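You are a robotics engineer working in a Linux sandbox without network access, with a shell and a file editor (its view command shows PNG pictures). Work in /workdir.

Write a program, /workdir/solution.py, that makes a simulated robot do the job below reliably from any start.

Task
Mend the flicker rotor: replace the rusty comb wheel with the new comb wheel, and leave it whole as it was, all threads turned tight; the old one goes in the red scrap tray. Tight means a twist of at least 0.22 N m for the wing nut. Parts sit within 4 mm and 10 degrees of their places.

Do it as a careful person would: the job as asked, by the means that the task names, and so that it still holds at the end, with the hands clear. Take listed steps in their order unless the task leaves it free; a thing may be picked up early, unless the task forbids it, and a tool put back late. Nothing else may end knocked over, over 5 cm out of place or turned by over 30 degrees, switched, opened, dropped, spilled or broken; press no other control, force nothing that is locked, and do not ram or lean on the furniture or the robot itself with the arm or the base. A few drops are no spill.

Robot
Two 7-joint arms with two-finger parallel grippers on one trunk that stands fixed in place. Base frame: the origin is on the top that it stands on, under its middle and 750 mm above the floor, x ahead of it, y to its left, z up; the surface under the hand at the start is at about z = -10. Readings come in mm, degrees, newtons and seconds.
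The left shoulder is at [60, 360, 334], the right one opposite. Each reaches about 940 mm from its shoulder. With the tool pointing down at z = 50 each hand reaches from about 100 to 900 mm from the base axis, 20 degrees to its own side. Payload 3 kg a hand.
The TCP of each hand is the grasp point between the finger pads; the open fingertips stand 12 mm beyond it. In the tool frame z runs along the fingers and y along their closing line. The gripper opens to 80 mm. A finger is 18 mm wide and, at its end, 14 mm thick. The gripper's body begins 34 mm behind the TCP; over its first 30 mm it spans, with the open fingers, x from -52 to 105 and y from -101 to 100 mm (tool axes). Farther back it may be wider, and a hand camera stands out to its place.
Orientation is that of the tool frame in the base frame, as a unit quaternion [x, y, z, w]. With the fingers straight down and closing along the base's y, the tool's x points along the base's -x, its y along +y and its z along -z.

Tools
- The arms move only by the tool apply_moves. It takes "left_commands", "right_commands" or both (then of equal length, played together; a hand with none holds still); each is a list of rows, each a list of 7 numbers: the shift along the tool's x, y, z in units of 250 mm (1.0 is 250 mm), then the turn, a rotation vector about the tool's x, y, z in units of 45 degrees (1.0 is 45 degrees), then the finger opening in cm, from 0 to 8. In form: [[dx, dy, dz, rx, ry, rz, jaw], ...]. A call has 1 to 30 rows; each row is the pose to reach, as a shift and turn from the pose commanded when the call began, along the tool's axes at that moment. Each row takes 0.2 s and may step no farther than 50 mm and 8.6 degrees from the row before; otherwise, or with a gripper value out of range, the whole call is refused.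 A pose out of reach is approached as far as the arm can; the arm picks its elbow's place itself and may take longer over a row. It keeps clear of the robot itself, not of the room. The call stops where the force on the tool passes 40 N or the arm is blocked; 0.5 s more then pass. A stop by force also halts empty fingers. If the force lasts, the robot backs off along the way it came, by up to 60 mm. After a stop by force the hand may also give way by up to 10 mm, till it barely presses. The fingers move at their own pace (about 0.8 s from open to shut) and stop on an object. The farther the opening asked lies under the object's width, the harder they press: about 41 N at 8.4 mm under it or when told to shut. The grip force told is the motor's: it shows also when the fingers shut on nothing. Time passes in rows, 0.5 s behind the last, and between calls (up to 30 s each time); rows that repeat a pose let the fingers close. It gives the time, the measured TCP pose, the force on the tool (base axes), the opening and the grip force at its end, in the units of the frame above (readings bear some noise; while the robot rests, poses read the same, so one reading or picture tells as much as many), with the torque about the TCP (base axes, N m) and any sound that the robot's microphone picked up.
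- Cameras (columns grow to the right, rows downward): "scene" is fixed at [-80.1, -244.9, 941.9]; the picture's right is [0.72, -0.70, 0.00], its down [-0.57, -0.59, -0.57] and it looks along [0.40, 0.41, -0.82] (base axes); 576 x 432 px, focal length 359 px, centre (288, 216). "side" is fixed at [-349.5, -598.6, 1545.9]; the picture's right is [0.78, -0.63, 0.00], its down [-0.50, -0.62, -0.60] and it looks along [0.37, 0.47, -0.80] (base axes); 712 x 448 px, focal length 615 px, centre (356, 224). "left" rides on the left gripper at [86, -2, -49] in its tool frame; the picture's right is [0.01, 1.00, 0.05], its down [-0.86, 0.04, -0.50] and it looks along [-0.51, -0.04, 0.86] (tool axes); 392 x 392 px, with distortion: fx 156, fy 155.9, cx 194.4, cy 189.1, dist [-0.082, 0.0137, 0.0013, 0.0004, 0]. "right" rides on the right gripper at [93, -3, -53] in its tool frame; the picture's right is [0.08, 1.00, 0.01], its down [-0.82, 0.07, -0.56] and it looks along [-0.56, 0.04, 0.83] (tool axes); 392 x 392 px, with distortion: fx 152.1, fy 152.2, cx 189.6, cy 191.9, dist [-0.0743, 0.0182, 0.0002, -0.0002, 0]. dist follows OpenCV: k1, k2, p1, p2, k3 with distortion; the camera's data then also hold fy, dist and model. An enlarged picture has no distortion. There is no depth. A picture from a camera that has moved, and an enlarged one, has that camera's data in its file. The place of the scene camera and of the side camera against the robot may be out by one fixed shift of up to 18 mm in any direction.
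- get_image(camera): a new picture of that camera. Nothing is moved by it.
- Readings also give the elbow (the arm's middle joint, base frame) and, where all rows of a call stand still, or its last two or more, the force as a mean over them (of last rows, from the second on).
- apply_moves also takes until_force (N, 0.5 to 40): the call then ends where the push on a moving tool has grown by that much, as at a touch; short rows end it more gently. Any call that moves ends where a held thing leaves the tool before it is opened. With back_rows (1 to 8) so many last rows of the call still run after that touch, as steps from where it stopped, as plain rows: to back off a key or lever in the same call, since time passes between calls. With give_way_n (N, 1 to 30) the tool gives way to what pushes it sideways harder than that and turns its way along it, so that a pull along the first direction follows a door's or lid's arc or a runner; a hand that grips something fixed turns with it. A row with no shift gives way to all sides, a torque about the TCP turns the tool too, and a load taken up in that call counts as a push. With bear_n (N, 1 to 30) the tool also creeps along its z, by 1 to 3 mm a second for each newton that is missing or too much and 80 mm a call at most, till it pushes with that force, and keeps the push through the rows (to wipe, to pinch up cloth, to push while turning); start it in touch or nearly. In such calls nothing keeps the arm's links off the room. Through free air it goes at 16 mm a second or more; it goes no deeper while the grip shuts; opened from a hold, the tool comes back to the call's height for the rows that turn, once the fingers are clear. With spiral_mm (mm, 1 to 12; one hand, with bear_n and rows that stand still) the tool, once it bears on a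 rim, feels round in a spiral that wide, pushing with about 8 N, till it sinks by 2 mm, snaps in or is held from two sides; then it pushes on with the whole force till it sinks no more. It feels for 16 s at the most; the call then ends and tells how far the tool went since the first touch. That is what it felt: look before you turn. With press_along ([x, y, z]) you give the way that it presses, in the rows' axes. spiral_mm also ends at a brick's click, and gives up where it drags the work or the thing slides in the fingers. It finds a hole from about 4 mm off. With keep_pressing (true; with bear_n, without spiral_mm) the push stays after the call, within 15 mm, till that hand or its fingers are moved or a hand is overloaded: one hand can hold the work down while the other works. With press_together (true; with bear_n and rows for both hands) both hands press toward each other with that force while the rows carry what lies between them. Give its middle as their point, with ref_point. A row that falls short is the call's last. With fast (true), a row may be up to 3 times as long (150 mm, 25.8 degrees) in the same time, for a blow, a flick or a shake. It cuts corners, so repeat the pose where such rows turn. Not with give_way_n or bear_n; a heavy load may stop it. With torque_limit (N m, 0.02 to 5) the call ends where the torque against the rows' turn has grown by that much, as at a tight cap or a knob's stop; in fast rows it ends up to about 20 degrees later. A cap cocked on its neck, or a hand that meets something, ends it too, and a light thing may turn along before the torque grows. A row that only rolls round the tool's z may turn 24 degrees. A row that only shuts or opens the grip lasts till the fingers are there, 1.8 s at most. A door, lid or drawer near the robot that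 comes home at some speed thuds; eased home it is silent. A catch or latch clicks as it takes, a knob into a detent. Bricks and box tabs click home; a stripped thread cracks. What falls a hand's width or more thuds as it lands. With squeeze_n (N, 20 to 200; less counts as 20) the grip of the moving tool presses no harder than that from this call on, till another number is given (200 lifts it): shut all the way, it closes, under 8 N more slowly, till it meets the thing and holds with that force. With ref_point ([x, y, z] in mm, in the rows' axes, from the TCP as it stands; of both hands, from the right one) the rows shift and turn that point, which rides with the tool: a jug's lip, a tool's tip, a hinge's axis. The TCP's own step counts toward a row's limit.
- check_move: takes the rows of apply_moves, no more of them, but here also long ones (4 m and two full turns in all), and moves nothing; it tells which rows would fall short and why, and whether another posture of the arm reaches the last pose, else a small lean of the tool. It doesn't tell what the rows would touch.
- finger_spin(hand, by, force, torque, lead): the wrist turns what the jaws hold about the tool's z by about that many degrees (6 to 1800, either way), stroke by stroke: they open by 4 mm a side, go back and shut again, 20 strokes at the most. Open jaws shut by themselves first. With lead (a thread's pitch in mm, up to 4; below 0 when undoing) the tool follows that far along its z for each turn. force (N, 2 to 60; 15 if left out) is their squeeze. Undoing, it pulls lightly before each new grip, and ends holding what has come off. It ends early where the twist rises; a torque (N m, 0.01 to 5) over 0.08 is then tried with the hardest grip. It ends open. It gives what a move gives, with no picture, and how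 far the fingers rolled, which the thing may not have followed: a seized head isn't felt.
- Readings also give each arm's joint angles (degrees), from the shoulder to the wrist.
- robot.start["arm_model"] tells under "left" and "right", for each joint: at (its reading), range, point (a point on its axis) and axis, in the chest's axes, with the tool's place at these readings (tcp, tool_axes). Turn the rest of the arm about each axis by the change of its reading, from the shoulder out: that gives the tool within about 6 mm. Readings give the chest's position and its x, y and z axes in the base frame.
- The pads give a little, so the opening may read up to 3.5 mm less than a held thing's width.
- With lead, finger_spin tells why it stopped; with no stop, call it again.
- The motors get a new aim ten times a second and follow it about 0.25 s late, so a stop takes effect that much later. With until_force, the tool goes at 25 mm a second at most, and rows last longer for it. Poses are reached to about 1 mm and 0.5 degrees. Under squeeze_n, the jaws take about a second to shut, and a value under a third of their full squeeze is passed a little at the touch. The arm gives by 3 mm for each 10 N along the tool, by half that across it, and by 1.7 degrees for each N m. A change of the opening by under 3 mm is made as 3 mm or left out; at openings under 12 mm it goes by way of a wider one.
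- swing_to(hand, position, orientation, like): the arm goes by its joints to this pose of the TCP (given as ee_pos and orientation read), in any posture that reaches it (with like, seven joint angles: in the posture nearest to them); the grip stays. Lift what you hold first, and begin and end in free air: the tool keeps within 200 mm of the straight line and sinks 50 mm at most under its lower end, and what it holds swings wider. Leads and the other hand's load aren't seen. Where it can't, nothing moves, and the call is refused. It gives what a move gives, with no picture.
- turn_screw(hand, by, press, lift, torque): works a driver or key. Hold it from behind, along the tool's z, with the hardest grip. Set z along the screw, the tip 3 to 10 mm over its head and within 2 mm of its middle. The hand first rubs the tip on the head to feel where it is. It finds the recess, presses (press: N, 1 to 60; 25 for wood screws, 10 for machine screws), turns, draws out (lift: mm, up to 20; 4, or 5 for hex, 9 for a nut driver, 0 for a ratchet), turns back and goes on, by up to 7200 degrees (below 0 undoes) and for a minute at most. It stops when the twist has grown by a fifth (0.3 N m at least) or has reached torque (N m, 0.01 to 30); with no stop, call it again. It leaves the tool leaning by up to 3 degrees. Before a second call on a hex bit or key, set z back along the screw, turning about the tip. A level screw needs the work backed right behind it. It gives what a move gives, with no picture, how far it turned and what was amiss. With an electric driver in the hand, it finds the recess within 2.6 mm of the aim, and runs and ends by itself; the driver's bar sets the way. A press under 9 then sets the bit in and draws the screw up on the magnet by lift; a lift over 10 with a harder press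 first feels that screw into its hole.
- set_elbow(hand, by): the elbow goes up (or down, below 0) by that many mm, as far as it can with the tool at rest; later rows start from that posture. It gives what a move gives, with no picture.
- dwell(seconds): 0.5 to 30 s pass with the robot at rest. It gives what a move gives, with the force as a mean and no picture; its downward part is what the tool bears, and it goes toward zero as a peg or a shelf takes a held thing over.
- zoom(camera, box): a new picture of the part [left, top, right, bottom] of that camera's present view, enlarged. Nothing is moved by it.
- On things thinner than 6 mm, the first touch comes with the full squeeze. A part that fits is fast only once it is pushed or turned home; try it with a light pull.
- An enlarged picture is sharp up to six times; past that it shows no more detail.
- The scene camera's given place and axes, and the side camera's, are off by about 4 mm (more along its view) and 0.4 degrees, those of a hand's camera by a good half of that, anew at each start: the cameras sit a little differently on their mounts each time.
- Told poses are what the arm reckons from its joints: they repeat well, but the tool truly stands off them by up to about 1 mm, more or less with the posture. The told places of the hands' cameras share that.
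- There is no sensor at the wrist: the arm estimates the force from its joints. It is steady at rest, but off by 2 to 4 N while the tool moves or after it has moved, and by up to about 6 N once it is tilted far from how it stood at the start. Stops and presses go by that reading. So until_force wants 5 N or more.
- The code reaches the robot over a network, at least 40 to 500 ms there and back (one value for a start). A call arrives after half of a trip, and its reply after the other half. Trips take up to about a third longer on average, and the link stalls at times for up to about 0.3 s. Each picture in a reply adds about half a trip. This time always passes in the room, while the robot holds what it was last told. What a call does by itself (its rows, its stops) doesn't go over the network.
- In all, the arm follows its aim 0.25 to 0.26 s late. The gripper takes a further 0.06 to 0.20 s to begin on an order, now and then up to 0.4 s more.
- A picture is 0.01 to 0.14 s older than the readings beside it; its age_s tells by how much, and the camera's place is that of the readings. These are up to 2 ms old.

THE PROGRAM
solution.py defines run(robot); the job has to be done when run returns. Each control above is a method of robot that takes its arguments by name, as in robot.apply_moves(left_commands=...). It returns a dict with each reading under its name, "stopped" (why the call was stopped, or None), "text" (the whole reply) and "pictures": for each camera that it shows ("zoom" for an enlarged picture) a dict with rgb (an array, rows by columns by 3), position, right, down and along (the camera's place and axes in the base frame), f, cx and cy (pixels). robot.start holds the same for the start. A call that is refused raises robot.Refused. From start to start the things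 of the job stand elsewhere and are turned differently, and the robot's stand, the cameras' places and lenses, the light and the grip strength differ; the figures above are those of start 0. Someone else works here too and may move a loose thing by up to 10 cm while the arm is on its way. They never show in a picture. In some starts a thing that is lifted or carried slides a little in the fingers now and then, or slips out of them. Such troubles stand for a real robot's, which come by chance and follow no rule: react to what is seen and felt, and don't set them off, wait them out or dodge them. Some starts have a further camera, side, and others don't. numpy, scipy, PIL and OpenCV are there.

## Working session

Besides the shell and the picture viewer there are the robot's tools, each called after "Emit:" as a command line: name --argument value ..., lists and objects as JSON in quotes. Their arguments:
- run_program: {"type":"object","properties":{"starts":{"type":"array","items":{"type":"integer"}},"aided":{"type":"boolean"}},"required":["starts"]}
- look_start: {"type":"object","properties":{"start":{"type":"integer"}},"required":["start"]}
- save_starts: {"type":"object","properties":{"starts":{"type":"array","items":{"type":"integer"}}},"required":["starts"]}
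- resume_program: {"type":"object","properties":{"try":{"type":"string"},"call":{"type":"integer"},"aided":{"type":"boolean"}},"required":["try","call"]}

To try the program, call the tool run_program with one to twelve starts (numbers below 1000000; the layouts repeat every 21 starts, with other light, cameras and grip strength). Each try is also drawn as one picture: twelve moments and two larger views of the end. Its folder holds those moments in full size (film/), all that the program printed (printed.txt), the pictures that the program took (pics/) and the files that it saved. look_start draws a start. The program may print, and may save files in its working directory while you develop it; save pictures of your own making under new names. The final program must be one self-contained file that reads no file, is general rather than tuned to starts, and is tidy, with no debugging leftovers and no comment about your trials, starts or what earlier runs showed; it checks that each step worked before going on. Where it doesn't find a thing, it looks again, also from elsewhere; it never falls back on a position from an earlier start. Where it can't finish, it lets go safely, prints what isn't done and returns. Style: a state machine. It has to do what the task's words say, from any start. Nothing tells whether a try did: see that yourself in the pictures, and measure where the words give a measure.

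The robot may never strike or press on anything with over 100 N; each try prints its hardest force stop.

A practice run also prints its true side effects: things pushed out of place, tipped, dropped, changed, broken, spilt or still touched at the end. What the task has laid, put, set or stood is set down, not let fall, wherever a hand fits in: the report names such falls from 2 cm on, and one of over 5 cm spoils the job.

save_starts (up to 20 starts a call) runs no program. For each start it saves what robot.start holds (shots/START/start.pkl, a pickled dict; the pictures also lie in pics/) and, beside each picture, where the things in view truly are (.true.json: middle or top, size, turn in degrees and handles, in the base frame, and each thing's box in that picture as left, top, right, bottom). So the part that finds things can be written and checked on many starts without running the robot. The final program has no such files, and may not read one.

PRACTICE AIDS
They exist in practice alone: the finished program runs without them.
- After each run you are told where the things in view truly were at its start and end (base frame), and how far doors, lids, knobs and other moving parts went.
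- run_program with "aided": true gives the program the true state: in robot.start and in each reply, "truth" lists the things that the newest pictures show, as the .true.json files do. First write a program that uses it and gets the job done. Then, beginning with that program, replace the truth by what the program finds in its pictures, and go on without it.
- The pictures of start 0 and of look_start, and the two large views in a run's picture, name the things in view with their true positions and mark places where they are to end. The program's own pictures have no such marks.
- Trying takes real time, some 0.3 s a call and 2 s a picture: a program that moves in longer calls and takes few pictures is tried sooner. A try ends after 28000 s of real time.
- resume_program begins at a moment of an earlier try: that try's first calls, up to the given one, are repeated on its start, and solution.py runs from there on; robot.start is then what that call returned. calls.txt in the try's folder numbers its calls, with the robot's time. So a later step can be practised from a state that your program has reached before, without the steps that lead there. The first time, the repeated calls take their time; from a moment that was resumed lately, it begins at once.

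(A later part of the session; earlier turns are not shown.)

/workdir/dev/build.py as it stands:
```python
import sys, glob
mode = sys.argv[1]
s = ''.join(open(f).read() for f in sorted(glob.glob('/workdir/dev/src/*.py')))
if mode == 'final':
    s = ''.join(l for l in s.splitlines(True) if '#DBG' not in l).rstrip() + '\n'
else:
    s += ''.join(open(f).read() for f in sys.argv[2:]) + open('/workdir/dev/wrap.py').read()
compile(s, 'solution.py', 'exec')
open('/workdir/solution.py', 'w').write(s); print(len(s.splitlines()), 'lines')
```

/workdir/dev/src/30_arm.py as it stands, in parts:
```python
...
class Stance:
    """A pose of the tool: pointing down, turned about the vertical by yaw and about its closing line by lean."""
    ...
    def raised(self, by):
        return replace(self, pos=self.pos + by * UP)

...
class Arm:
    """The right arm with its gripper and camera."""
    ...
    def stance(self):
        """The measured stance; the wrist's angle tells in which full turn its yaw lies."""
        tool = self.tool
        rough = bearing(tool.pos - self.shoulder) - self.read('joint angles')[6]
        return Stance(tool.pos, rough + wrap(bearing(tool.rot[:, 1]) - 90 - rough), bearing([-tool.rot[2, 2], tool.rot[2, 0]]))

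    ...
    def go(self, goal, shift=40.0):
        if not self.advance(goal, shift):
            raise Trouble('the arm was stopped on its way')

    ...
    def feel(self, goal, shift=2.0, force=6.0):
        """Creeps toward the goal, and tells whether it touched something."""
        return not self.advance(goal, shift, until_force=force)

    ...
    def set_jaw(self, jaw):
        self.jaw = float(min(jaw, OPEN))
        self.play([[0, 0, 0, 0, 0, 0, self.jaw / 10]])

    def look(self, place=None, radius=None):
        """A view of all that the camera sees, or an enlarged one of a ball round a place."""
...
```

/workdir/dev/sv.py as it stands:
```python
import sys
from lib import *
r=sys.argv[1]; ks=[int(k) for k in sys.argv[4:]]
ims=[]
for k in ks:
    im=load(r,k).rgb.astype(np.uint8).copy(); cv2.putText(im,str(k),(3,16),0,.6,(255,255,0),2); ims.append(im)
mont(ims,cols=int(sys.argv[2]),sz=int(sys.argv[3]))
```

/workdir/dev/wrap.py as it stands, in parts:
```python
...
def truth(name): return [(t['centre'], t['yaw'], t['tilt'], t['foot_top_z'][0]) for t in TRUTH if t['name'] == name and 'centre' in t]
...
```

Emit:
run_program --starts '[10,9]' --aided true

```text
start 10: the program ran to its end; ended at 3134 s after 1539 calls; force stops 0; side effects: none; picture: runs/029_start10/film.png
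truly, at the start (base frame, mm): comb wheel middle [315.0, -46.0, 60.0], turned -92.0 degrees; comb wheel middle [336.0, 236.0, 5.0], turned -103.0 degrees; comb wheel middle [315.0, -46.0, 112.0], turned -92.0 degrees; end disc middle [315.0, -46.0, 122.0], turned -92.0 degrees; wing nut middle [315.0, -46.0, 136.0], turned 5.0 degrees; rusty comb wheel middle [315.0, -46.0, 86.0], turned -92.0 degrees; red scrap tray inside top [270.0, -299.0, 1.0], turned -48.0 degrees; leaflet middle [547.0, -145.0, 129.0], turned -94.0 degrees; red scrap tray middle [270.0, -299.0, 12.0], turned -48.0 degrees
truly, at the end (base frame, mm): comb wheel middle [315.0, -46.0, 60.0], turned -97.0 degrees; brass spacer middle [315.0, -46.0, 73.0], turned -97.0 degrees; comb wheel middle [315.0, -46.0, 86.0], turned -97.0 degrees; brass spacer middle [315.0, -46.0, 99.0], turned -112.0 degrees; comb wheel middle [315.0, -46.0, 112.0], turned -97.0 degrees; end disc middle [314.0, -46.0, 122.0], turned -60.0 degrees; wing nut middle [314.0, -46.0, 135.0], turned -16.0 degrees; rusty comb wheel middle [268.0, -300.0, 9.0], turned 177.0 degrees; red scrap tray inside top [270.0, -299.0, 1.0], turned -48.0 degrees; leaflet middle [547.0, -145.0, 129.0], turned -94.0 degrees; red scrap tray middle [270.0, -299.0, 12.0], turned -48.0 degrees
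PARK wing nut : the fingers are empty
PICK_UP wing nut : the fingers are empty
PICK_UP wing nut : the wing nut is not where it was
PICK_UP wing nut : the fingers are empty
PICK_UP wing nut : the wing nut is not where it was
PUT_ON new wheel : the new wheel does not go on
PICK_UP upper spacer : the fingers are empty
PICK_UP upper spacer : the fingers are empty
PUT_ON upper spacer : the upper spacer does not go on
PICK_UP wing nut : the wing nut is not where it was
PUT_ON wing nut : the thread has not caught
TIGHTEN wing nut : the nut does not get tight
TIGHTEN wing nut : the nut does not get tight
TIGHTEN wing nut : the nut does not get tight
TIGHTEN wing nut : the nut does not get tight
TIGHTEN wing nut : the nut does not get tight
TIGHTEN wing nut : the nut does not get tight
Giving up: the nut does not get tight. Not done: tightening the wing nut

start 9: the program ran to its end; ended at 743 s after 521 calls; force stops 0; side effects: none; picture: runs/029_start9/film.png
truly, at the start (base frame, mm): comb wheel middle [306.0, 44.0, 54.0], turned -102.0 degrees; brass spacer middle [306.0, 44.0, 67.0], turned -102.0 degrees; comb wheel middle [342.0, 294.0, -2.0], turned 1.0 degrees; brass spacer middle [306.0, 44.0, 93.0], turned -102.0 degrees; comb wheel middle [306.0, 44.0, 106.0], turned -102.0 degrees; end disc middle [306.0, 44.0, 117.0], turned -102.0 degrees; wing nut middle [306.0, 44.0, 130.0], turned 110.0 degrees; rusty comb wheel middle [306.0, 44.0, 80.0], turned -102.0 degrees; red scrap tray inside top [191.0, -149.0, -5.0], turned -90.0 degrees; leaflet middle [574.0, 91.0, 114.0], turned -111.0 degrees; flicker case middle [673.0, 452.0, 97.0], turned -105.0 degrees
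truly, at the end (base frame, mm): comb wheel middle [306.0, 44.0, 54.0], turned -104.0 degrees; brass spacer middle [306.0, 44.0, 67.0], turned -105.0 degrees; comb wheel middle [306.0, 44.0, 80.0], turned -16.0 degrees; brass spacer middle [306.0, 44.0, 93.0], turned -105.0 degrees; comb wheel middle [306.0, 44.0, 106.0], turned -108.0 degrees; end disc middle [306.0, 45.0, 116.0], turned -127.0 degrees; wing nut middle [306.0, 44.0, 129.0], turned -139.0 degrees; rusty comb wheel middle [191.0, -148.0, 2.0], turned -72.0 degrees; red scrap tray inside top [191.0, -149.0, -5.0], turned -90.0 degrees; red scrap tray middle [191.0, -149.0, 6.0], turned -90.0 degrees
PUT_ON new wheel : the new wheel does not go on
PUT_ON end disc : the end disc does not go on
The rotor is mended and the rusty wheel lies in the scrap tray.
```

```bash
cd /workdir/runs/029_start10 && grep -n "STATE\|TROUBLE" log.txt | sed 's/STATE //' | tr '\n' ';' | cut -c1-2600; echo; n=$(grep -n TROUBLE log.txt | head -1 | cut -d: -f1); sed -n "$((n-6)),$((n+130))p" log.txt | grep -v "check\|^suspect" | sed 's/ J .*\( stopped.*\)/\1/; s/ J [-0-9 ]*$//' | cut -c1-190 | awk 'NR<8 || !/apply [0-9]+  t/ || /w 0.0|apply 1 /'
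```

```text
1:MAKE_ROOM None;5:SURVEY None;16:MEASURE None;38:DECIDE new wheel;39:UNSCREW wing nut;92:DECIDE wing nut;93:PARK wing nut;95:TROUBLE PARK the fingers are empty;96:RECOVER wing nut;106:SEARCH wing nut;161:DECIDE wing nut;162:PICK_UP wing nut;170:TROUBLE PICK_UP the fingers are empty;171:RECOVER wing nut;174:DECIDE wing nut;175:PICK_UP wing nut;180:TROUBLE PICK_UP the wing nut is not where it was;181:SEARCH wing nut;199:DECIDE wing nut;200:PICK_UP wing nut;208:TROUBLE PICK_UP the fingers are empty;209:RECOVER wing nut;212:DECIDE wing nut;213:PICK_UP wing nut;218:TROUBLE PICK_UP the wing nut is not where it was;219:SEARCH wing nut;237:DECIDE wing nut;238:PICK_UP wing nut;248:DECIDE wing nut;249:PARK wing nut;281:DECIDE wing nut;282:TAKE_OFF end disc;291:DECIDE end disc;292:PARK end disc;305:DECIDE end disc;306:TAKE_OFF top wheel;316:DECIDE top wheel;317:PARK top wheel;331:DECIDE top wheel;332:TAKE_OFF upper spacer;342:DECIDE upper spacer;343:PARK upper spacer;357:DECIDE upper spacer;360:TAKE_OFF rusty wheel;373:DECIDE rusty wheel;374:SCRAP rusty wheel;386:DECIDE rusty wheel;387:PICK_UP new wheel;397:DECIDE new wheel;398:PUT_ON new wheel;431:TROUBLE PUT_ON the new wheel does not go on;432:RECOVER new wheel;434:DECIDE new wheel;435:PUT_ON new wheel;454:DECIDE new wheel;457:PICK_UP upper spacer;466:TROUBLE PICK_UP the fingers are empty;467:RECOVER upper spacer;477:SEARCH upper spacer;495:DECIDE upper spacer;498:PICK_UP upper spacer;507:TROUBLE PICK_UP the fingers are empty;508:RECOVER upper spacer;519:SEARCH upper spacer;537:DECIDE upper spacer;540:PICK_UP upper spacer;549:DECIDE upper spacer;550:PUT_ON upper spacer;583:TROUBLE PUT_ON the upper spacer does not go on;584:RECOVER upper spacer;586:DECIDE upper spacer;587:PUT_ON upper spacer;601:DECIDE upper spacer;602:PICK_UP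 top wheel;612:DECIDE top wheel;613:PUT_ON top wheel;631:DECIDE top wheel;632:PICK_UP end disc;641:DECIDE end disc;642:PUT_ON end disc;663:DECIDE end disc;664:PICK_UP wing nut;674:TROUBLE PICK_UP the wing nut is not where it was;675:SEARCH wing nut;695:DECIDE wing nut;696:PICK_UP wing nut;705:DECIDE wing nut;706:PUT_ON wing nut;721:TROUBLE PUT_ON the thread has not caught;722:RECOVER wing nut;724:DECIDE wing nut;725:PUT_ON wing nut;743:DECIDE wing nut;744:TIGHTEN wing nut;886:TROUBLE TIGHTEN the nut does not get tight;887:TIGHTEN wing nut;1028:TROUBLE TIGHTEN the nut does not get tight;1029:TIGHTEN wing nut;1170:TROUBLE TIGHTEN the nut does not get tight;1171:TIGHTEN wing nut;1337:TROUBLE TIGHTEN the nut does not get tight;1338:TIGHTEN wing nut;1478:TROUBLE TIGHTEN the nut does not get tight

    92 apply 8  t 138.0 [314.8 -45.7 145.4] yaw 186.4 lean 0.1 F [ 2.4 -0.1 -0.8] Tz 0.02 w 15.6
    93 apply 9 {'until_force': 7} t 140.6 [315.  -45.9 153.7] yaw 186.1 lean 0.0 F [ 0.1  1.  -1.4] Tz 0.03 w 15.6
    94 apply 4 {'until_force': 28} t 142.2 [314.7 -45.6 171.3] yaw 186.1 lean 0.0 F [ 0.3  0.7 -1.2] Tz -0.09 w 15.6
STATE DECIDE wing nut
STATE PARK wing nut
    97 apply 7  t 144.5 [286.3  66.9 170.5] yaw 148.4 lean 0.0 F [-1.1 -0.5 -0.3] Tz -0.15 w 0.0 stopped in row 6 (right hand): the held thing left the tool
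TROUBLE PARK the fingers are empty
STATE RECOVER wing nut
    98 apply 1  t 145.9 [286.2  67.  170.7] yaw 148.5 lean 0.1 F [-1.2 -0.5 -0.3] Tz -0.21 w 35.0
    99 apply 3 {'until_force': 25} t 147.2 [286.4  67.1 185.9] yaw 148.5 lean 0.1 F [-0.8 -0.4 -1.3] Tz 0.02 w 35.0
    101 apply 1  t 148.9 [286.1  66.9 189.9] yaw 148.5 lean 0.2 F [-0.9  0.2 -1.1] Tz -0.19 w 56.0
    103 zoom v015 {'box': [139, 131, 283, 276]}
nut 0.18 (array([-0.3, -0.6, -2.6]), 100) [([359.0, 102.0, 5.0], -5.0, 90, -9.0)]
    106 zoom v016 {'box': [139, 132, 284, 276]}
nut 0.2 (array([ 1. ,  0.2, -1.9]), 93) [([359.0, 102.0, 5.0], -5.0, 90, -9.0)]
STATE SEARCH wing nut
    109 apply 1  t 155.9 [314.5 -45.8 213.4] yaw 96.0 lean 0.3 F [-1.3  0.8  0.7] Tz -0.12 w 80.0
    111 zoom v017 {'box': [99, 44, 304, 249]}
    112 zoom v018 {'box': [112, 48, 185, 122]}
    113 zoom v019 {'box': [100, 44, 215, 158]}
    114 zoom v020 {'box': [73, 32, 193, 151]}
    115 zoom v021 {'box': [185, 200, 245, 260]}
    120 zoom v022 {'box': [152, 94, 257, 199]}
    124 zoom v023 {'box': [152, 95, 256, 199]}
examine [0.47, 0.28, 0.14] [315.2 210.4   6.2] tilt 90.63 yaw 75.21 low 0.09
    129 zoom v024 {'box': [153, 95, 257, 199]}
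    133 zoom v025 {'box': [153, 94, 257, 199]}
examine [0.43, 0.03, 0.08] [305.3   4.8 116.9] tilt 89.31 yaw -69.08 low 106.67
    138 zoom v026 {'box': [153, 96, 257, 200]}
    141 apply 1  t 194.3 [317.2 -22.  148.6] yaw 74.9 lean -9.7 F [-1.6 -1.1 -2.1] Tz -0.01 w 80.0
    143 apply 1  t 197.7 [314.5 -22.2 124.6] yaw 135.0 lean -10.0 F [0.1 1.1 1.2] Tz 0.01 w 80.0
    144 zoom v027 {'box': [152, 94, 257, 199]}
examine [0.4, -0.03, 0.13] [314.6 -18.   32.8] tilt 86.54 yaw -71.3 low 26.82
    149 zoom v028 {'box': [152, 95, 257, 200]}
    153 zoom v029 {'box': [154, 95, 259, 200]}
examine [0.42, 0.01, 0.08] [309.1  -3.9 122. ] tilt 88.77 yaw -62.88 low 115.79
    157 apply 1  t 210.7 [266.9 100.3 212.8] yaw 120.2 lean 14.9 F [-1.2  0.7 -0.2] Tz -0.24 w 80.0
    158 zoom v030 {'box': [99, 44, 304, 249]}
    159 zoom v031 {'box': [171, 22, 248, 99]}
    160 zoom v032 {'box': [179, 27, 255, 103]}
    161 zoom v033 {'box': [118, 116, 181, 179]}
    162 zoom v034 {'box': [178, 77, 245, 143]}
    167 zoom v035 {'box': [153, 95, 257, 199]}
    171 zoom v036 {'box': [153, 95, 257, 200]}
examine [0.75, 0.78, 0.86] [357.8  92.4   4.7] tilt 89.65 yaw 175.09 low -1.26
STATE DECIDE wing nut
STATE PICK_UP wing nut
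    176 zoom v037 {'box': [142, 144, 285, 287]}
sight 0.79 [357.9  92.1   4.9] 174.96 from [357.8  92.4   4.7]
    177 apply 1  t 238.9 [359.2 108.8  54.1] yaw 84.6 lean 30.0 F [-0.5 -1.1  0.8] Tz 0.04 w 58.0
    178 apply 15 {'until_force': 6.0} t 242.7 [359.5 108.8  12.6] yaw 85.1 lean 29.8 F [-1.  -2.1  2.1] Tz -0.07 w 58.0
    179 apply 1  t 244.4 [358.7 109.3  12.5] yaw 85.1 lean 29.6 F [-1.9 -1.   2.6] Tz -0.05 w 0.0
TROUBLE PICK_UP the fingers are empty
STATE RECOVER wing nut
    180 apply 1  t 245.8 [359.1 108.5  12.5] yaw 85.3 lean 29.6 F [-0.7 -1.9  0.1] Tz -0.05 w 58.0
    181 apply 11 {'until_force': 25} t 248.8 [359.1 108.7  63.5] yaw 85.3 lean 29.6 F [-0.5 -0.3 -0.8] Tz -0.14 w 58.0
STATE DECIDE wing nut
STATE PICK_UP wing nut
    184 zoom v038 {'box': [141, 144, 284, 287]}
sight 0.3 [372.2  73.2   4.9] 172.71 from [357.9  92.1   4.9]
sight 0.16 [345.8  82.2   4.9] 175.73 from [357.9  92.1   4.9]
sight 0.08 [343.5 109.9   4.9] 173.61 from [357.9  92.1   4.9]
TROUBLE PICK_UP the wing nut is not where it was
STATE SEARCH wing nut
    189 zoom v039 {'box': [101, 45, 305, 250]}
    190 zoom v040 {'box': [164, 108, 227, 170]}
    191 zoom v041 {'box': [96, 134, 156, 194]}
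    192 zoom v042 {'box': [144, 10, 225, 91]}
    193 zoom v043 {'box': [226, 185, 286, 245]}
    198 zoom v044 {'box': [153, 96, 257, 200]}
    202 zoom v045 {'box': [153, 96, 257, 200]}
examine [0.75, 0.87, 0.71] [364.3  75.9   5.7] tilt 89.87 yaw 145.43 low -0.25
STATE DECIDE wing nut
STATE PICK_UP wing nut
    207 zoom v046 {'box': [141, 133, 292, 284]}
sight 0.86 [364.8  76.1   5.8] 145.53 from [364.3  75.9   5.7]
    208 apply 1  t 279.6 [368.1  81.6  53.3] yaw 209.5 lean 0.2 F [ 0.2  0.4 -0.2] Tz -0.12 w 58.0
    209 apply 15 {'until_force': 6.0} t 283.4 [368.1  81.6  11.4] yaw 210.1 lean 0.2 F [-0.5 -0.8 -0.3] Tz 0.09 w 58.0
    210 apply 1  t 285.2 [368.2  81.4  11.3] yaw 210.1 lean 0.1 F [-0.6 -0.2 -0.1] Tz 0.13 w 3.0
TROUBLE PICK_UP the fingers are empty
STATE RECOVER wing nut
    211 apply 1  t 286.8 [368.2  81.4  11.3] yaw 210.1 lean 0.0 F [-0.7 -0.2 -0.2] Tz 0.13 w 58.3
    212 apply 11 {'until_force': 25} t 289.7 [368.5  81.7  63.8] yaw 210.1 lean 0.1 F [ 0.2  1.1 -1. ] Tz -0.25 w 58.3
STATE DECIDE wing nut
STATE PICK_UP wing nut
    215 zoom v047 {'box': [141, 134, 291, 283]}
sight 0.16 [371.4  75.7   5.8] 143.98 from [364.8  76.1   5.8]
sight 0.12 [367.8  83.2   5.8] 146.28 from [364.8  76.1   5.8]
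sight 0.1 [361.1  66.8   5.8] 150.37 from [364.8  76.1   5.8]
TROUBLE PICK_UP the wing nut is not where it was
STATE SEARCH wing nut
    220 zoom v048 {'box': [99, 45, 304, 249]}
    221 zoom v049 {'box': [163, 132, 223, 192]}
    222 zoom v050 {'box': [152, 0, 286, 133]}
```

```bash
cd /workdir/runs/029_start10 && f() { sed -n "$1p" log.txt | grep -v "check\|^suspect" | sed 's/ J [-0-9 ]*//' | cut -c1-230; }; f 236,281 | grep -v "apply [2-9]  t\|apply 1[0-9]  t\|get_im"; echo ...; f 704,775; echo ...; f 872,890
```

```text
examine [0.62, 0.51, 0.51] [385.6  91.3   6.9] tilt 0.47 yaw 35.46 low 9.08
STATE DECIDE wing nut
STATE PICK_UP wing nut
    236 apply 1  t 320.4 [385.3  93.7 125.8] yaw 134.8 lean -10.0 F [ 0.2  0.8 -1.2] Tz -0.08 w 34.8
    239 zoom v055 {'box': [135, 127, 289, 281]}
sight 0.49 [386.   91.6   7. ] -152.19 from [385.6  91.3   6.9]
    240 apply 1  t 326.0 [385.2  91.1  54.2] yaw 207.5 lean 0.5 F [-1.  -0.5  0.5] Tz 0.0 w 34.8
    241 apply 11 {'until_force': 6.0} t 329.0 [386.2  91.1  22.1] yaw 207.7 lean 0.5 F [-0.1 -0.2 -0.2] Tz -0.07 w 34.8
    242 apply 1  t 330.3 [386.2  91.1  22.2] yaw 207.7 lean 0.5 F [-0.1 -0.5 -0.3] Tz -0.07 w 15.8
    243 apply 9 {'until_force': 28} t 332.8 [386.2  91.1  63.2] yaw 207.7 lean 0.5 F [-0.3 -0.3 -1.1] Tz -0.11 w 15.8
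STATE DECIDE wing nut
STATE PARK wing nut
bare 0 221 221 [-0.009999999776482582, -0.019999999552965164, -0.0]
    251 apply 1  t 340.7 [275.9 107.8  55.6] yaw 135.0 lean 0.1 F [-0.2  0.3  0.6] Tz 0.0 w 15.8
    252 apply 18 {'until_force': 6.0} t 344.1 [275.8 107.5  22.1] yaw 134.9 lean 0.1 F [-0.5  0.5  0.5] Tz 0.1 w 15.8stopped in row 13 TOUCH
set down [ 0.1 -0.1  9.2] 0.0
bare 0 221 221 [-0.0, -0.009999999776482582, 0.07000000029802322]
    261 apply 1  t 351.6 [367.8 103.4  56.3] yaw 120.1 lean 0.3 F [-0.6  0.3  0.3] Tz -0.1 w 15.6
    262 apply 18 {'until_force': 6.0} t 355.1 [367.4 103.4  22.1] yaw 120.2 lean 0.4 F [-0.9  0.7  2. ] Tz 0.12 w 15.6stopped in row 13 TOUCH
set down [-0.2 -0.3  9.2] 0.0
    268 apply 1  t 360.8 [472.1 195.7 157.2] yaw 150.0 lean -0.1 F [-0.8  0.7  0.7] Tz -0.09 w 15.6
bare 0 221 221 [0.009999999776482582, 0.0, -0.07000000029802322]
    272 apply 1  t 363.9 [471.7 195.5  55.9] yaw 150.0 lean -0.1 F [-0.2 -0.2 -0.7] Tz 0.06 w 15.6
    273 apply 18 {'until_force': 6.0} t 367.4 [472.1 195.7  21.9] yaw 150.0 lean -0.1 F [-1.8 -0.8  0.4] Tz -0.1 w 15.6stopped in row 14 TOUCH
set down [0.3 0.2 9. ] 0.0
    274 apply 1  t 368.6 [472.2 195.7  21.8] yaw 150.0 lean -0.1 F [-1.4 -0.9 -0.1] Tz -0.09 w 34.6
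    276 zoom v059 {'box': [140, 121, 279, 260]}
sight 0.4 [466.  198.5  -2.2] 156.15 from [472.2 196.2  -2.3]
STATE DECIDE wing nut
...
    623 apply 9 {'until_force': 28} t 869.4 [471.1 195.8  64.3] yaw 161.0 lean -0.8 F [-0.6  1.2 -1.6] Tz -0.11 w 15.8
STATE DECIDE wing nut
STATE PUT_ON wing nut
    626 apply 4  t 871.6 [471.7 196.7 193.9] yaw 161.1 lean -0.8 F [-0.6  0.6 -1.7] Tz -0.21 w 15.8
    627 apply 8  t 874.1 [314.4 -45.5 194.1] yaw 145.7 lean -0.4 F [-0.6  0.4 -0.9] Tz -0.03 w 15.8
    628 apply 1  t 875.1 [313.3 -45.2 171.6] yaw 146.3 lean 0.0 F [-1.4  0.3 -0.5] Tz -0.02 w 15.8
    629 zoom v117 {'box': [121, 157, 318, 355]}
in_fingers 0.41 0.04 [ 0.5 -0.2  0.2] 1.41
grasp wing nut 0.45 [-0.64, 0.43, -0.03] yaw 40.95 tilt 1.41 y 0.04
OFFSET [ 0.4 -1.6  0. ]
    630 apply 2  t 877.5 [313.  -46.6 159.7] yaw 145.9 lean -1.5 F [-0.1  0.3 -0.3] Tz -0.1 w 15.8
    631 apply 1  t 878.5 [313.5 -47.  155.1] yaw 145.8 lean -1.5 F [ 0.2  0.7 -0.5] Tz 0.06 w 15.8
    632 apply 8 {'until_force': 6.0} t 880.2 [313.9 -46.7 149.9] yaw 145.8 lean -1.0 F [-0.1  0.2  0. ] Tz -0.16 w 15.8stopped in row 5 TOUCH
    633 apply 4 {'bear_n': 7, 'spiral_mm': 3, 'press_along': [0.02, -0.01, 1.0]} t 885.7 [315.3 -46.7 148.7] yaw 145.8 lean -1.0 F [-0.2  1.7  0.4] Tz -0.05 w 15.8the right tool went since the first touch: [0.9, 0.0, -1.3] stopped
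    634 apply 12 {'bear_n': 5, 'press_along': [0.02, 0.01, 1.0]} t 888.8 [313.8 -46.5 148.6] yaw 55.9 lean -0.7 F [0.  1.  3.7] Tz 0.0 w 15.8
    635 apply 12 {'bear_n': 5, 'press_along': [0.01, 0.0, 1.0]} t 891.9 [314.5 -44.8 148.4] yaw -34.2 lean -0.9 F [-2.2 -0.9  7.1] Tz -0.1 w 15.8
    636 apply 7 {'until_force': 7} t 894.1 [313.6 -44.8 153.5] yaw -34.1 lean -0.8 F [-1.3  1.3 -1.3] Tz -0.22 w 15.8
TROUBLE PUT_ON the thread has not caught
STATE RECOVER wing nut
    637 apply 4 {'until_force': 25} t 895.6 [312.7 -44.4 170.8] yaw -34.1 lean -0.8 F [-0.3  1.2 -1.9] Tz -0.29 w 15.8
STATE DECIDE wing nut
STATE PUT_ON wing nut
    640 apply 21  t 901.4 [313.1 -47.  170.5] yaw 129.8 lean -1.3 F [-0.3  0.5 -0.5] Tz -0.14 w 15.8
    641 apply 3  t 902.7 [314.1 -47.3 171.4] yaw 146.0 lean -1.1 F [-0.6 -0.4 -0.4] Tz 0.01 w 15.8
    642 zoom v118 {'box': [119, 158, 316, 355]}
in_fingers 0.46 -0.0 [-0.1 -0.1  0. ] 0.43
grasp wing nut 0.46 [-0.42, 1.76, -0.12] yaw 35.26 tilt 0.36 y 0.15
OFFSET [1.4 0.9 0. ]
    643 apply 2  t 905.3 [315.  -44.5 159.6] yaw 146.0 lean -1.7 F [-1.  -0.3  0.8] Tz -0.1 w 15.8
    644 apply 1  t 906.3 [314.8 -44.4 155.2] yaw 146.0 lean -1.3 F [-1.2  0.3  1.4] Tz -0.07 w 15.8
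    645 apply 8 {'until_force': 6.0} t 908.0 [314.6 -44.2 149.8] yaw 146.0 lean -1.3 F [-0.3  0.5  2. ] Tz -0.11 w 15.8stopped in row 5 TOUCH
    646 apply 4 {'bear_n': 7, 'spiral_mm': 3, 'press_along': [0.02, -0.0, 1.0]} t 916.7 [315.5 -45.2 148.4] yaw 145.9 lean -1.2 F [-0.7 -0.6  0.9] Tz -0.06 w 15.8the right tool went since the first touch: [0.6, -1.3, -1.3] stopped
    647 apply 12 {'bear_n': 5, 'press_along': [0.02, -0.01, 1.0]} t 919.9 [314.8 -45.9 148.2] yaw 56.1 lean -1.5 F [-2.1 -1.8  3.9] Tz -0.1 w 15.8
    648 apply 12 {'bear_n': 5, 'press_along': [0.03, 0.0, 1.0]} t 923.0 [314.3 -45.8 148.2] yaw -34.2 lean -1.2 F [-2.8  3.1  4.6] Tz -0.25 w 15.8
    649 apply 7 {'until_force': 7} t 924.9 [314.4 -46.4 148.7] yaw -34.3 lean -1.2 F [-1.3  0.3  1.2] Tz 0.05 w 15.8stopped in row 6 TOUCH
    650 apply 1  t 926.1 [313.7 -47.3 148.7] yaw -34.2 lean -1.2 F [-1.   0.  -0.4] Tz 0.07 w 34.8
    651 apply 3  t 927.4 [313.5 -46.8 181.3] yaw -34.3 lean -1.2 F [-0.7  0.2 -0.3] Tz -0.18 w 34.8
    652 zoom v119 {'box': [139, 134, 292, 287]}
nut 0.53 (array([0.3, 0.5, 8.5]), 144) [([315.0, -45.0, 135.0], -37.0, 180, 124.0)]
STATE DECIDE wing nut
STATE TIGHTEN wing nut
    654 apply 1  t 929.9 [313.7 -47.  189.7] yaw -34.2 lean -1.2 F [-0.4  0.   0.1] Tz -0.07 w 55.7
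    655 apply 21  t 934.8 [314.5 -45.6 190. ] yaw 133.0 lean -0.1 F [-0.8  1.2 -0.3] Tz -0.03 w 55.7
    656 apply 2  t 936.0 [315.1 -45.4 190.2] yaw 140.8 lean -0.2 F [-0.3  1.9 -0.5] Tz -0.26 w 55.7
    657 zoom v120 {'box': [141, 131, 285, 276]}
nut 0.57 (array([0.2, 0.3, 8.5]), 144) [([315.0, -45.0, 135.0], -37.0, 180, 124.0)]
    658 apply 1  t 937.4 [315.1 -45.6 175.1] yaw 144.0 lean 0.2 F [-0.5  1.8  0.4] Tz -0.17 w 55.7
    659 apply 9 {'until_force': 6.0} t 940.0 [314.8 -45.5 148.8] yaw 144.0 lean 0.2 F [-0.5  1.5  0.8] Tz -0.01 w 55.7
    660 apply 1  t 941.5 [314.9 -45.4 149.2] yaw 144.0 lean 0.2 F [-0.7  1.4  1.5] Tz -0.12 w 15.8
    661 apply 10 {'torque_limit': 0.45} t 944.3 [315.1 -45.5 149.3] yaw 5.7 lean -0.0 F [-0.6 -0.2  3. ] Tz -0.01 w 15.8
    662 apply 1  t 945.6 [315.2 -45.6 148. ] yaw 6.1 lean -0.0 F [-0.4  0.3  0.8] Tz -0.03 w 55.7
    663 apply 8  t 948.0 [314.7 -45.9 149.1] yaw 186.0 lean 0.2 F [-0.3  0.4 -1. ] Tz -0.14 w 55.7
    664 apply 1  t 948.9 [315.  -45.6 148.2] yaw 185.6 lean -0.2 F [-0.8 -0.4 -0.5] Tz 0.0 w 55.7
    665 apply 1  t 950.5 [314.9 -45.6 148.3] yaw 185.6 lean -0.2 F [-0.9 -0.3 -0.2] Tz -0.02 w 15.8
    666 apply 12 {'torque_limit': 0.45} t 953.6 [315.1 -45.4 148.2] yaw 5.7 lean 0.2 F [-1.4  1.1  0.1] Tz -0.27 w 15.8
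    667 apply 1  t 955.0 [315.1 -45.3 148.2] yaw 5.8 lean 0.2 F [-1.4  0.9  0.2] Tz -0.26 w 55.7
    668 apply 8  t 957.3 [315.3 -45.2 148.6] yaw 186.0 lean -0.4 F [-0.3  0.6  0.5] Tz -0.2 w 55.7
    669 apply 1  t 958.3 [314.5 -46.4 147.5] yaw 185.6 lean 0.1 F [0.2 0.6 1. ] Tz -0.02 w 55.7
    670 apply 1  t 959.6 [314.6 -46.3 147.7] yaw 185.6 lean 0.1 F [0.1 0.6 1.1] Tz -0.03 w 15.8
    671 apply 12 {'torque_limit': 0.45} t 962.8 [314.8 -46.2 147.4] yaw 5.5 lean -0.1 F [-0.4  0.   1.7] Tz -0.06 w 15.8
    672 apply 1  t 964.1 [314.6 -46.2 146.6] yaw 6.0 lean -0.1 F [ 0.1  0.4 -1.2] Tz -0.07 w 55.9
    673 apply 8  t 966.7 [314.8 -46.  147.3] yaw 185.6 lean 0.1 F [-2.2  0.3 -0.7] Tz -0.12 w 55.9
    674 apply 1  t 967.7 [314.8 -46.  146.8] yaw 185.2 lean 0.1 F [-2.  -0.1 -0.4] Tz 0.01 w 55.9
    675 apply 1  t 969.2 [314.8 -46.  147. ] yaw 185.2 lean 0.1 F [-1.9  0.1  0.4] Tz -0.08 w 15.8
    676 apply 12 {'torque_limit': 0.45} t 972.4 [314.4 -45.7 146.8] yaw 5.6 lean -0.2 F [-0.5  0.1 -0.4] Tz -0.05 w 15.8
    677 apply 1  t 973.7 [314.4 -46.  146.9] yaw 5.8 lean -0.2 F [-0.5 -0.4 -0.5] Tz -0.06 w 55.9
    678 apply 8  t 976.1 [314.2 -45.7 147.2] yaw 186.2 lean -0.1 F [-1.1  0.5 -0.5] Tz -0.16 w 55.9
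    679 apply 1  t 977.1 [315.  -46.2 145.9] yaw 185.3 lean -0.1 F [-1.   0.7 -0.2] Tz -0.15 w 55.9
    680 apply 1  t 978.5 [315.  -46.2 146. ] yaw 185.3 lean -0.1 F [-1.   0.4  0.2] Tz -0.19 w 15.8
    681 apply 12 {'torque_limit': 0.45} t 982.8 [314.7 -46.1 146.1] yaw 5.8 lean -0.1 F [-1.8  0.8  0.4] Tz -0.14 w 15.8
    682 apply 1  t 984.2 [314.7 -46.1 146. ] yaw 6.0 lean -0.1 F [-1.6  0.7  0.3] Tz -0.15 w 55.9
    683 apply 8  t 986.6 [315.  -45.8 146.1] yaw 185.8 lean -0.1 F [-0.5  0.2 -0.2] Tz -0.22 w 55.9
...
    780 apply 30 {'torque_limit': 0.45} t 1256.0 [315.4 -46.1 140. ] yaw 95.3 lean 0.1 F [-0.9  0.4  3.5] Tz -0.21 w 14.8
    781 apply 30 {'torque_limit': 0.45} t 1263.6 [314.5 -46.2 140.1] yaw 5.7 lean 0.1 F [-1.2  1.3  3. ] Tz -0.15 w 14.8
    782 apply 1  t 1265.0 [314.3 -46.5 138.8] yaw 6.1 lean 0.2 F [-1.   0.8 -0.5] Tz -0.09 w 55.7
    783 apply 8  t 1267.3 [315.  -45.9 139.3] yaw 185.8 lean -0.2 F [-1.2  1.9  0.9] Tz -0.24 w 55.7
    784 apply 1  t 1268.3 [314.9 -46.2 139.2] yaw 185.7 lean 0.0 F [-1.1  1.8  0.8] Tz -0.13 w 55.7
    785 apply 1  t 1269.9 [315.  -46.  139.4] yaw 185.7 lean 0.1 F [-1.   2.1  1.5] Tz -0.16 w 15.4
    786 apply 30 {'torque_limit': 0.45} t 1276.6 [314.9 -46.  139.4] yaw 95.8 lean -0.2 F [-0.6  0.7 -0.5] Tz -0.18 w 15.4
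    787 apply 30 {'torque_limit': 0.45} t 1283.8 [315.  -46.2 139.3] yaw 5.5 lean -0.1 F [-3.2 -0.4  2.8] Tz 0.05 w 15.4
    788 apply 1  t 1285.5 [314.8 -46.3 138.9] yaw 5.5 lean -0.1 F [-2.   0.2 -0.8] Tz -0.19 w 55.5
    789 apply 8  t 1287.9 [314.6 -46.4 138.8] yaw 185.5 lean 0.1 F [-1.1 -0.5  0.1] Tz -0.11 w 55.5
    790 apply 1  t 1288.8 [314.9 -46.2 139.2] yaw 185.0 lean 0.1 F [-1.  -0.3 -0.2] Tz -0.03 w 55.5
twist -0.03 -0.05 -1.2
    791 apply 1  t 1289.8 [314.8 -46.2 139.1] yaw 185.0 lean 0.1 F [-1.1 -0.3 -0.1] Tz -0.03 w 55.5
    792 apply 2  t 1290.9 [314.2 -45.2 186.7] yaw 185.0 lean 0.1 F [-0.9  0.  -0.2] Tz -0.13 w 55.5
TROUBLE TIGHTEN the nut does not get tight
STATE TIGHTEN wing nut
    794 apply 1  t 1292.2 [314.3 -44.9 190.6] yaw 185.0 lean 0.1 F [-1.1 -0.4 -0.5] Tz -0.16 w 55.5
    795 apply 6  t 1294.2 [314.6 -45.4 190.1] yaw 141.0 lean 0.0 F [-1.5 -0.6 -0.3] Tz -0.09 w 55.5
    796 zoom v121 {'box': [140, 131, 285, 276]}
```

```bash
cd /workdir/dev && ls ../runs/029_start10/v*.pkl | tail -1; python3 sv.py 029_start10 4 300 35 36 37 44 45 46 47 $(ls ../runs/029_start10/v*.pkl | tail -1 | sed 's/.*v0*//;s/.pkl//')
```

```text
../runs/029_start10/v125.pkl
```

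View /workdir/dev/m.png

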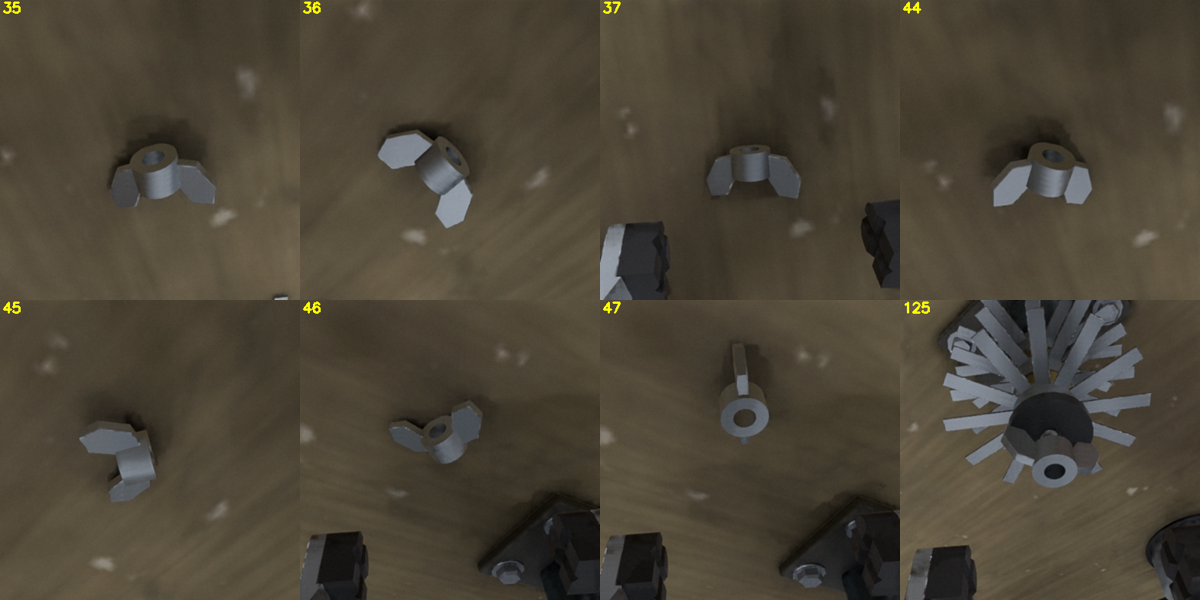

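```bash
cd /workdir/dev && cat > x5.py <<'EOF'

def run(robot):
    arm = Arm(robot); arm.jaw = 58
    def show(t): arm.look(); print(t, arm.stance.pos, 'w', arm.width, truth('wing nut'))
    show('start')
    s = Stance(np.array([359.1, 105.0, 8.0]), 85, 0)
    arm.go(s.raised(50)); print(arm.feel(s, shift=3)); show('down')
    arm.go(arm.stance.raised(0.3))
    for w in (48, 44, 41, 38, 35):
        arm.set_jaw(w); show(w); arm.look(s.pos, 35)
    arm.go(arm.stance.raised(30), 10); show('up')
    arm.go(replace(arm.stance, lean=-52)); show('leaned'); arm.look(arm.stance.pos, 35)
EOF
python3 build.py dev x5.py
```

```text
1727 lines
```

Emit:
resume_program --try "029_start10" --call 176 --aided true

```text
start 10: the program ran to its end; ended at 262 s after 23 calls; force stops 1, the hardest at 153 N; side effects: rotor nut is still touched; rotor comb2 is still touched; picture: runs/030_start10/film.png
truly, at the start (base frame, mm): comb wheel middle [315.0, -46.0, 60.0], turned -92.0 degrees; comb wheel middle [336.0, 236.0, 5.0], turned -103.0 degrees; comb wheel middle [315.0, -46.0, 112.0], turned -92.0 degrees; end disc middle [315.0, -46.0, 122.0], turned -92.0 degrees; wing nut middle [315.0, -46.0, 136.0], turned 5.0 degrees; rusty comb wheel middle [315.0, -46.0, 86.0], turned -92.0 degrees; red scrap tray inside top [270.0, -299.0, 1.0], turned -48.0 degrees; leaflet middle [547.0, -145.0, 129.0], turned -94.0 degrees; red scrap tray middle [270.0, -299.0, 12.0], turned -48.0 degrees
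truly, at the end (base frame, mm): comb wheel middle [315.0, -46.0, 60.0], turned -89.0 degrees; comb wheel middle [336.0, 236.0, 5.0], turned -103.0 degrees; brass spacer middle [314.0, -46.0, 99.0], turned -93.0 degrees; comb wheel middle [315.0, -45.0, 114.0], turned -93.0 degrees; end disc middle [315.0, -46.0, 125.0], turned -76.0 degrees; wing nut middle [358.0, 108.0, 37.0], turned 8.0 degrees; rusty comb wheel middle [315.0, -46.0, 86.0], turned -92.0 degrees; red scrap tray inside top [270.0, -299.0, 1.0], turned -48.0 degrees; leaflet middle [547.0, -145.0, 129.0], turned -94.0 degrees; red scrap tray middle [270.0, -299.0, 12.0], turned -48.0 degrees
start [359.3 109.6  63.1] w 58.0 [([359.0, 102.0, 5.0], -5.0, 90, -9.0)]
True
down [358.8 104.7   9.6] w 58.0 [([359.0, 102.0, 5.0], -5.0, 90, -9.0)]
48 [359.  104.7   9.6] w 48.1 [([359.0, 102.0, 5.0], -5.0, 90, -9.0)]
44 [359.  104.7   9.6] w 44.1 [([359.0, 102.0, 5.0], -5.0, 90, -9.0)]
41 [359.  104.7   9.6] w 41.0 [([359.0, 102.0, 5.0], -5.0, 90, -9.0)]
38 [359.  104.7   9.6] w 38.0 [([359.0, 102.0, 5.0], -5.0, 90, -9.0)]
35 [359.  104.7   9.6] w 38.4 [([359.0, 102.0, 5.0], -5.0, 90, -9.0)]
up [358.8 105.5  39.9] w 38.4 [([359.0, 103.0, 35.0], -5.0, 90, 21.0)]
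CRASH Trouble('the arm was stopped on its way')
```

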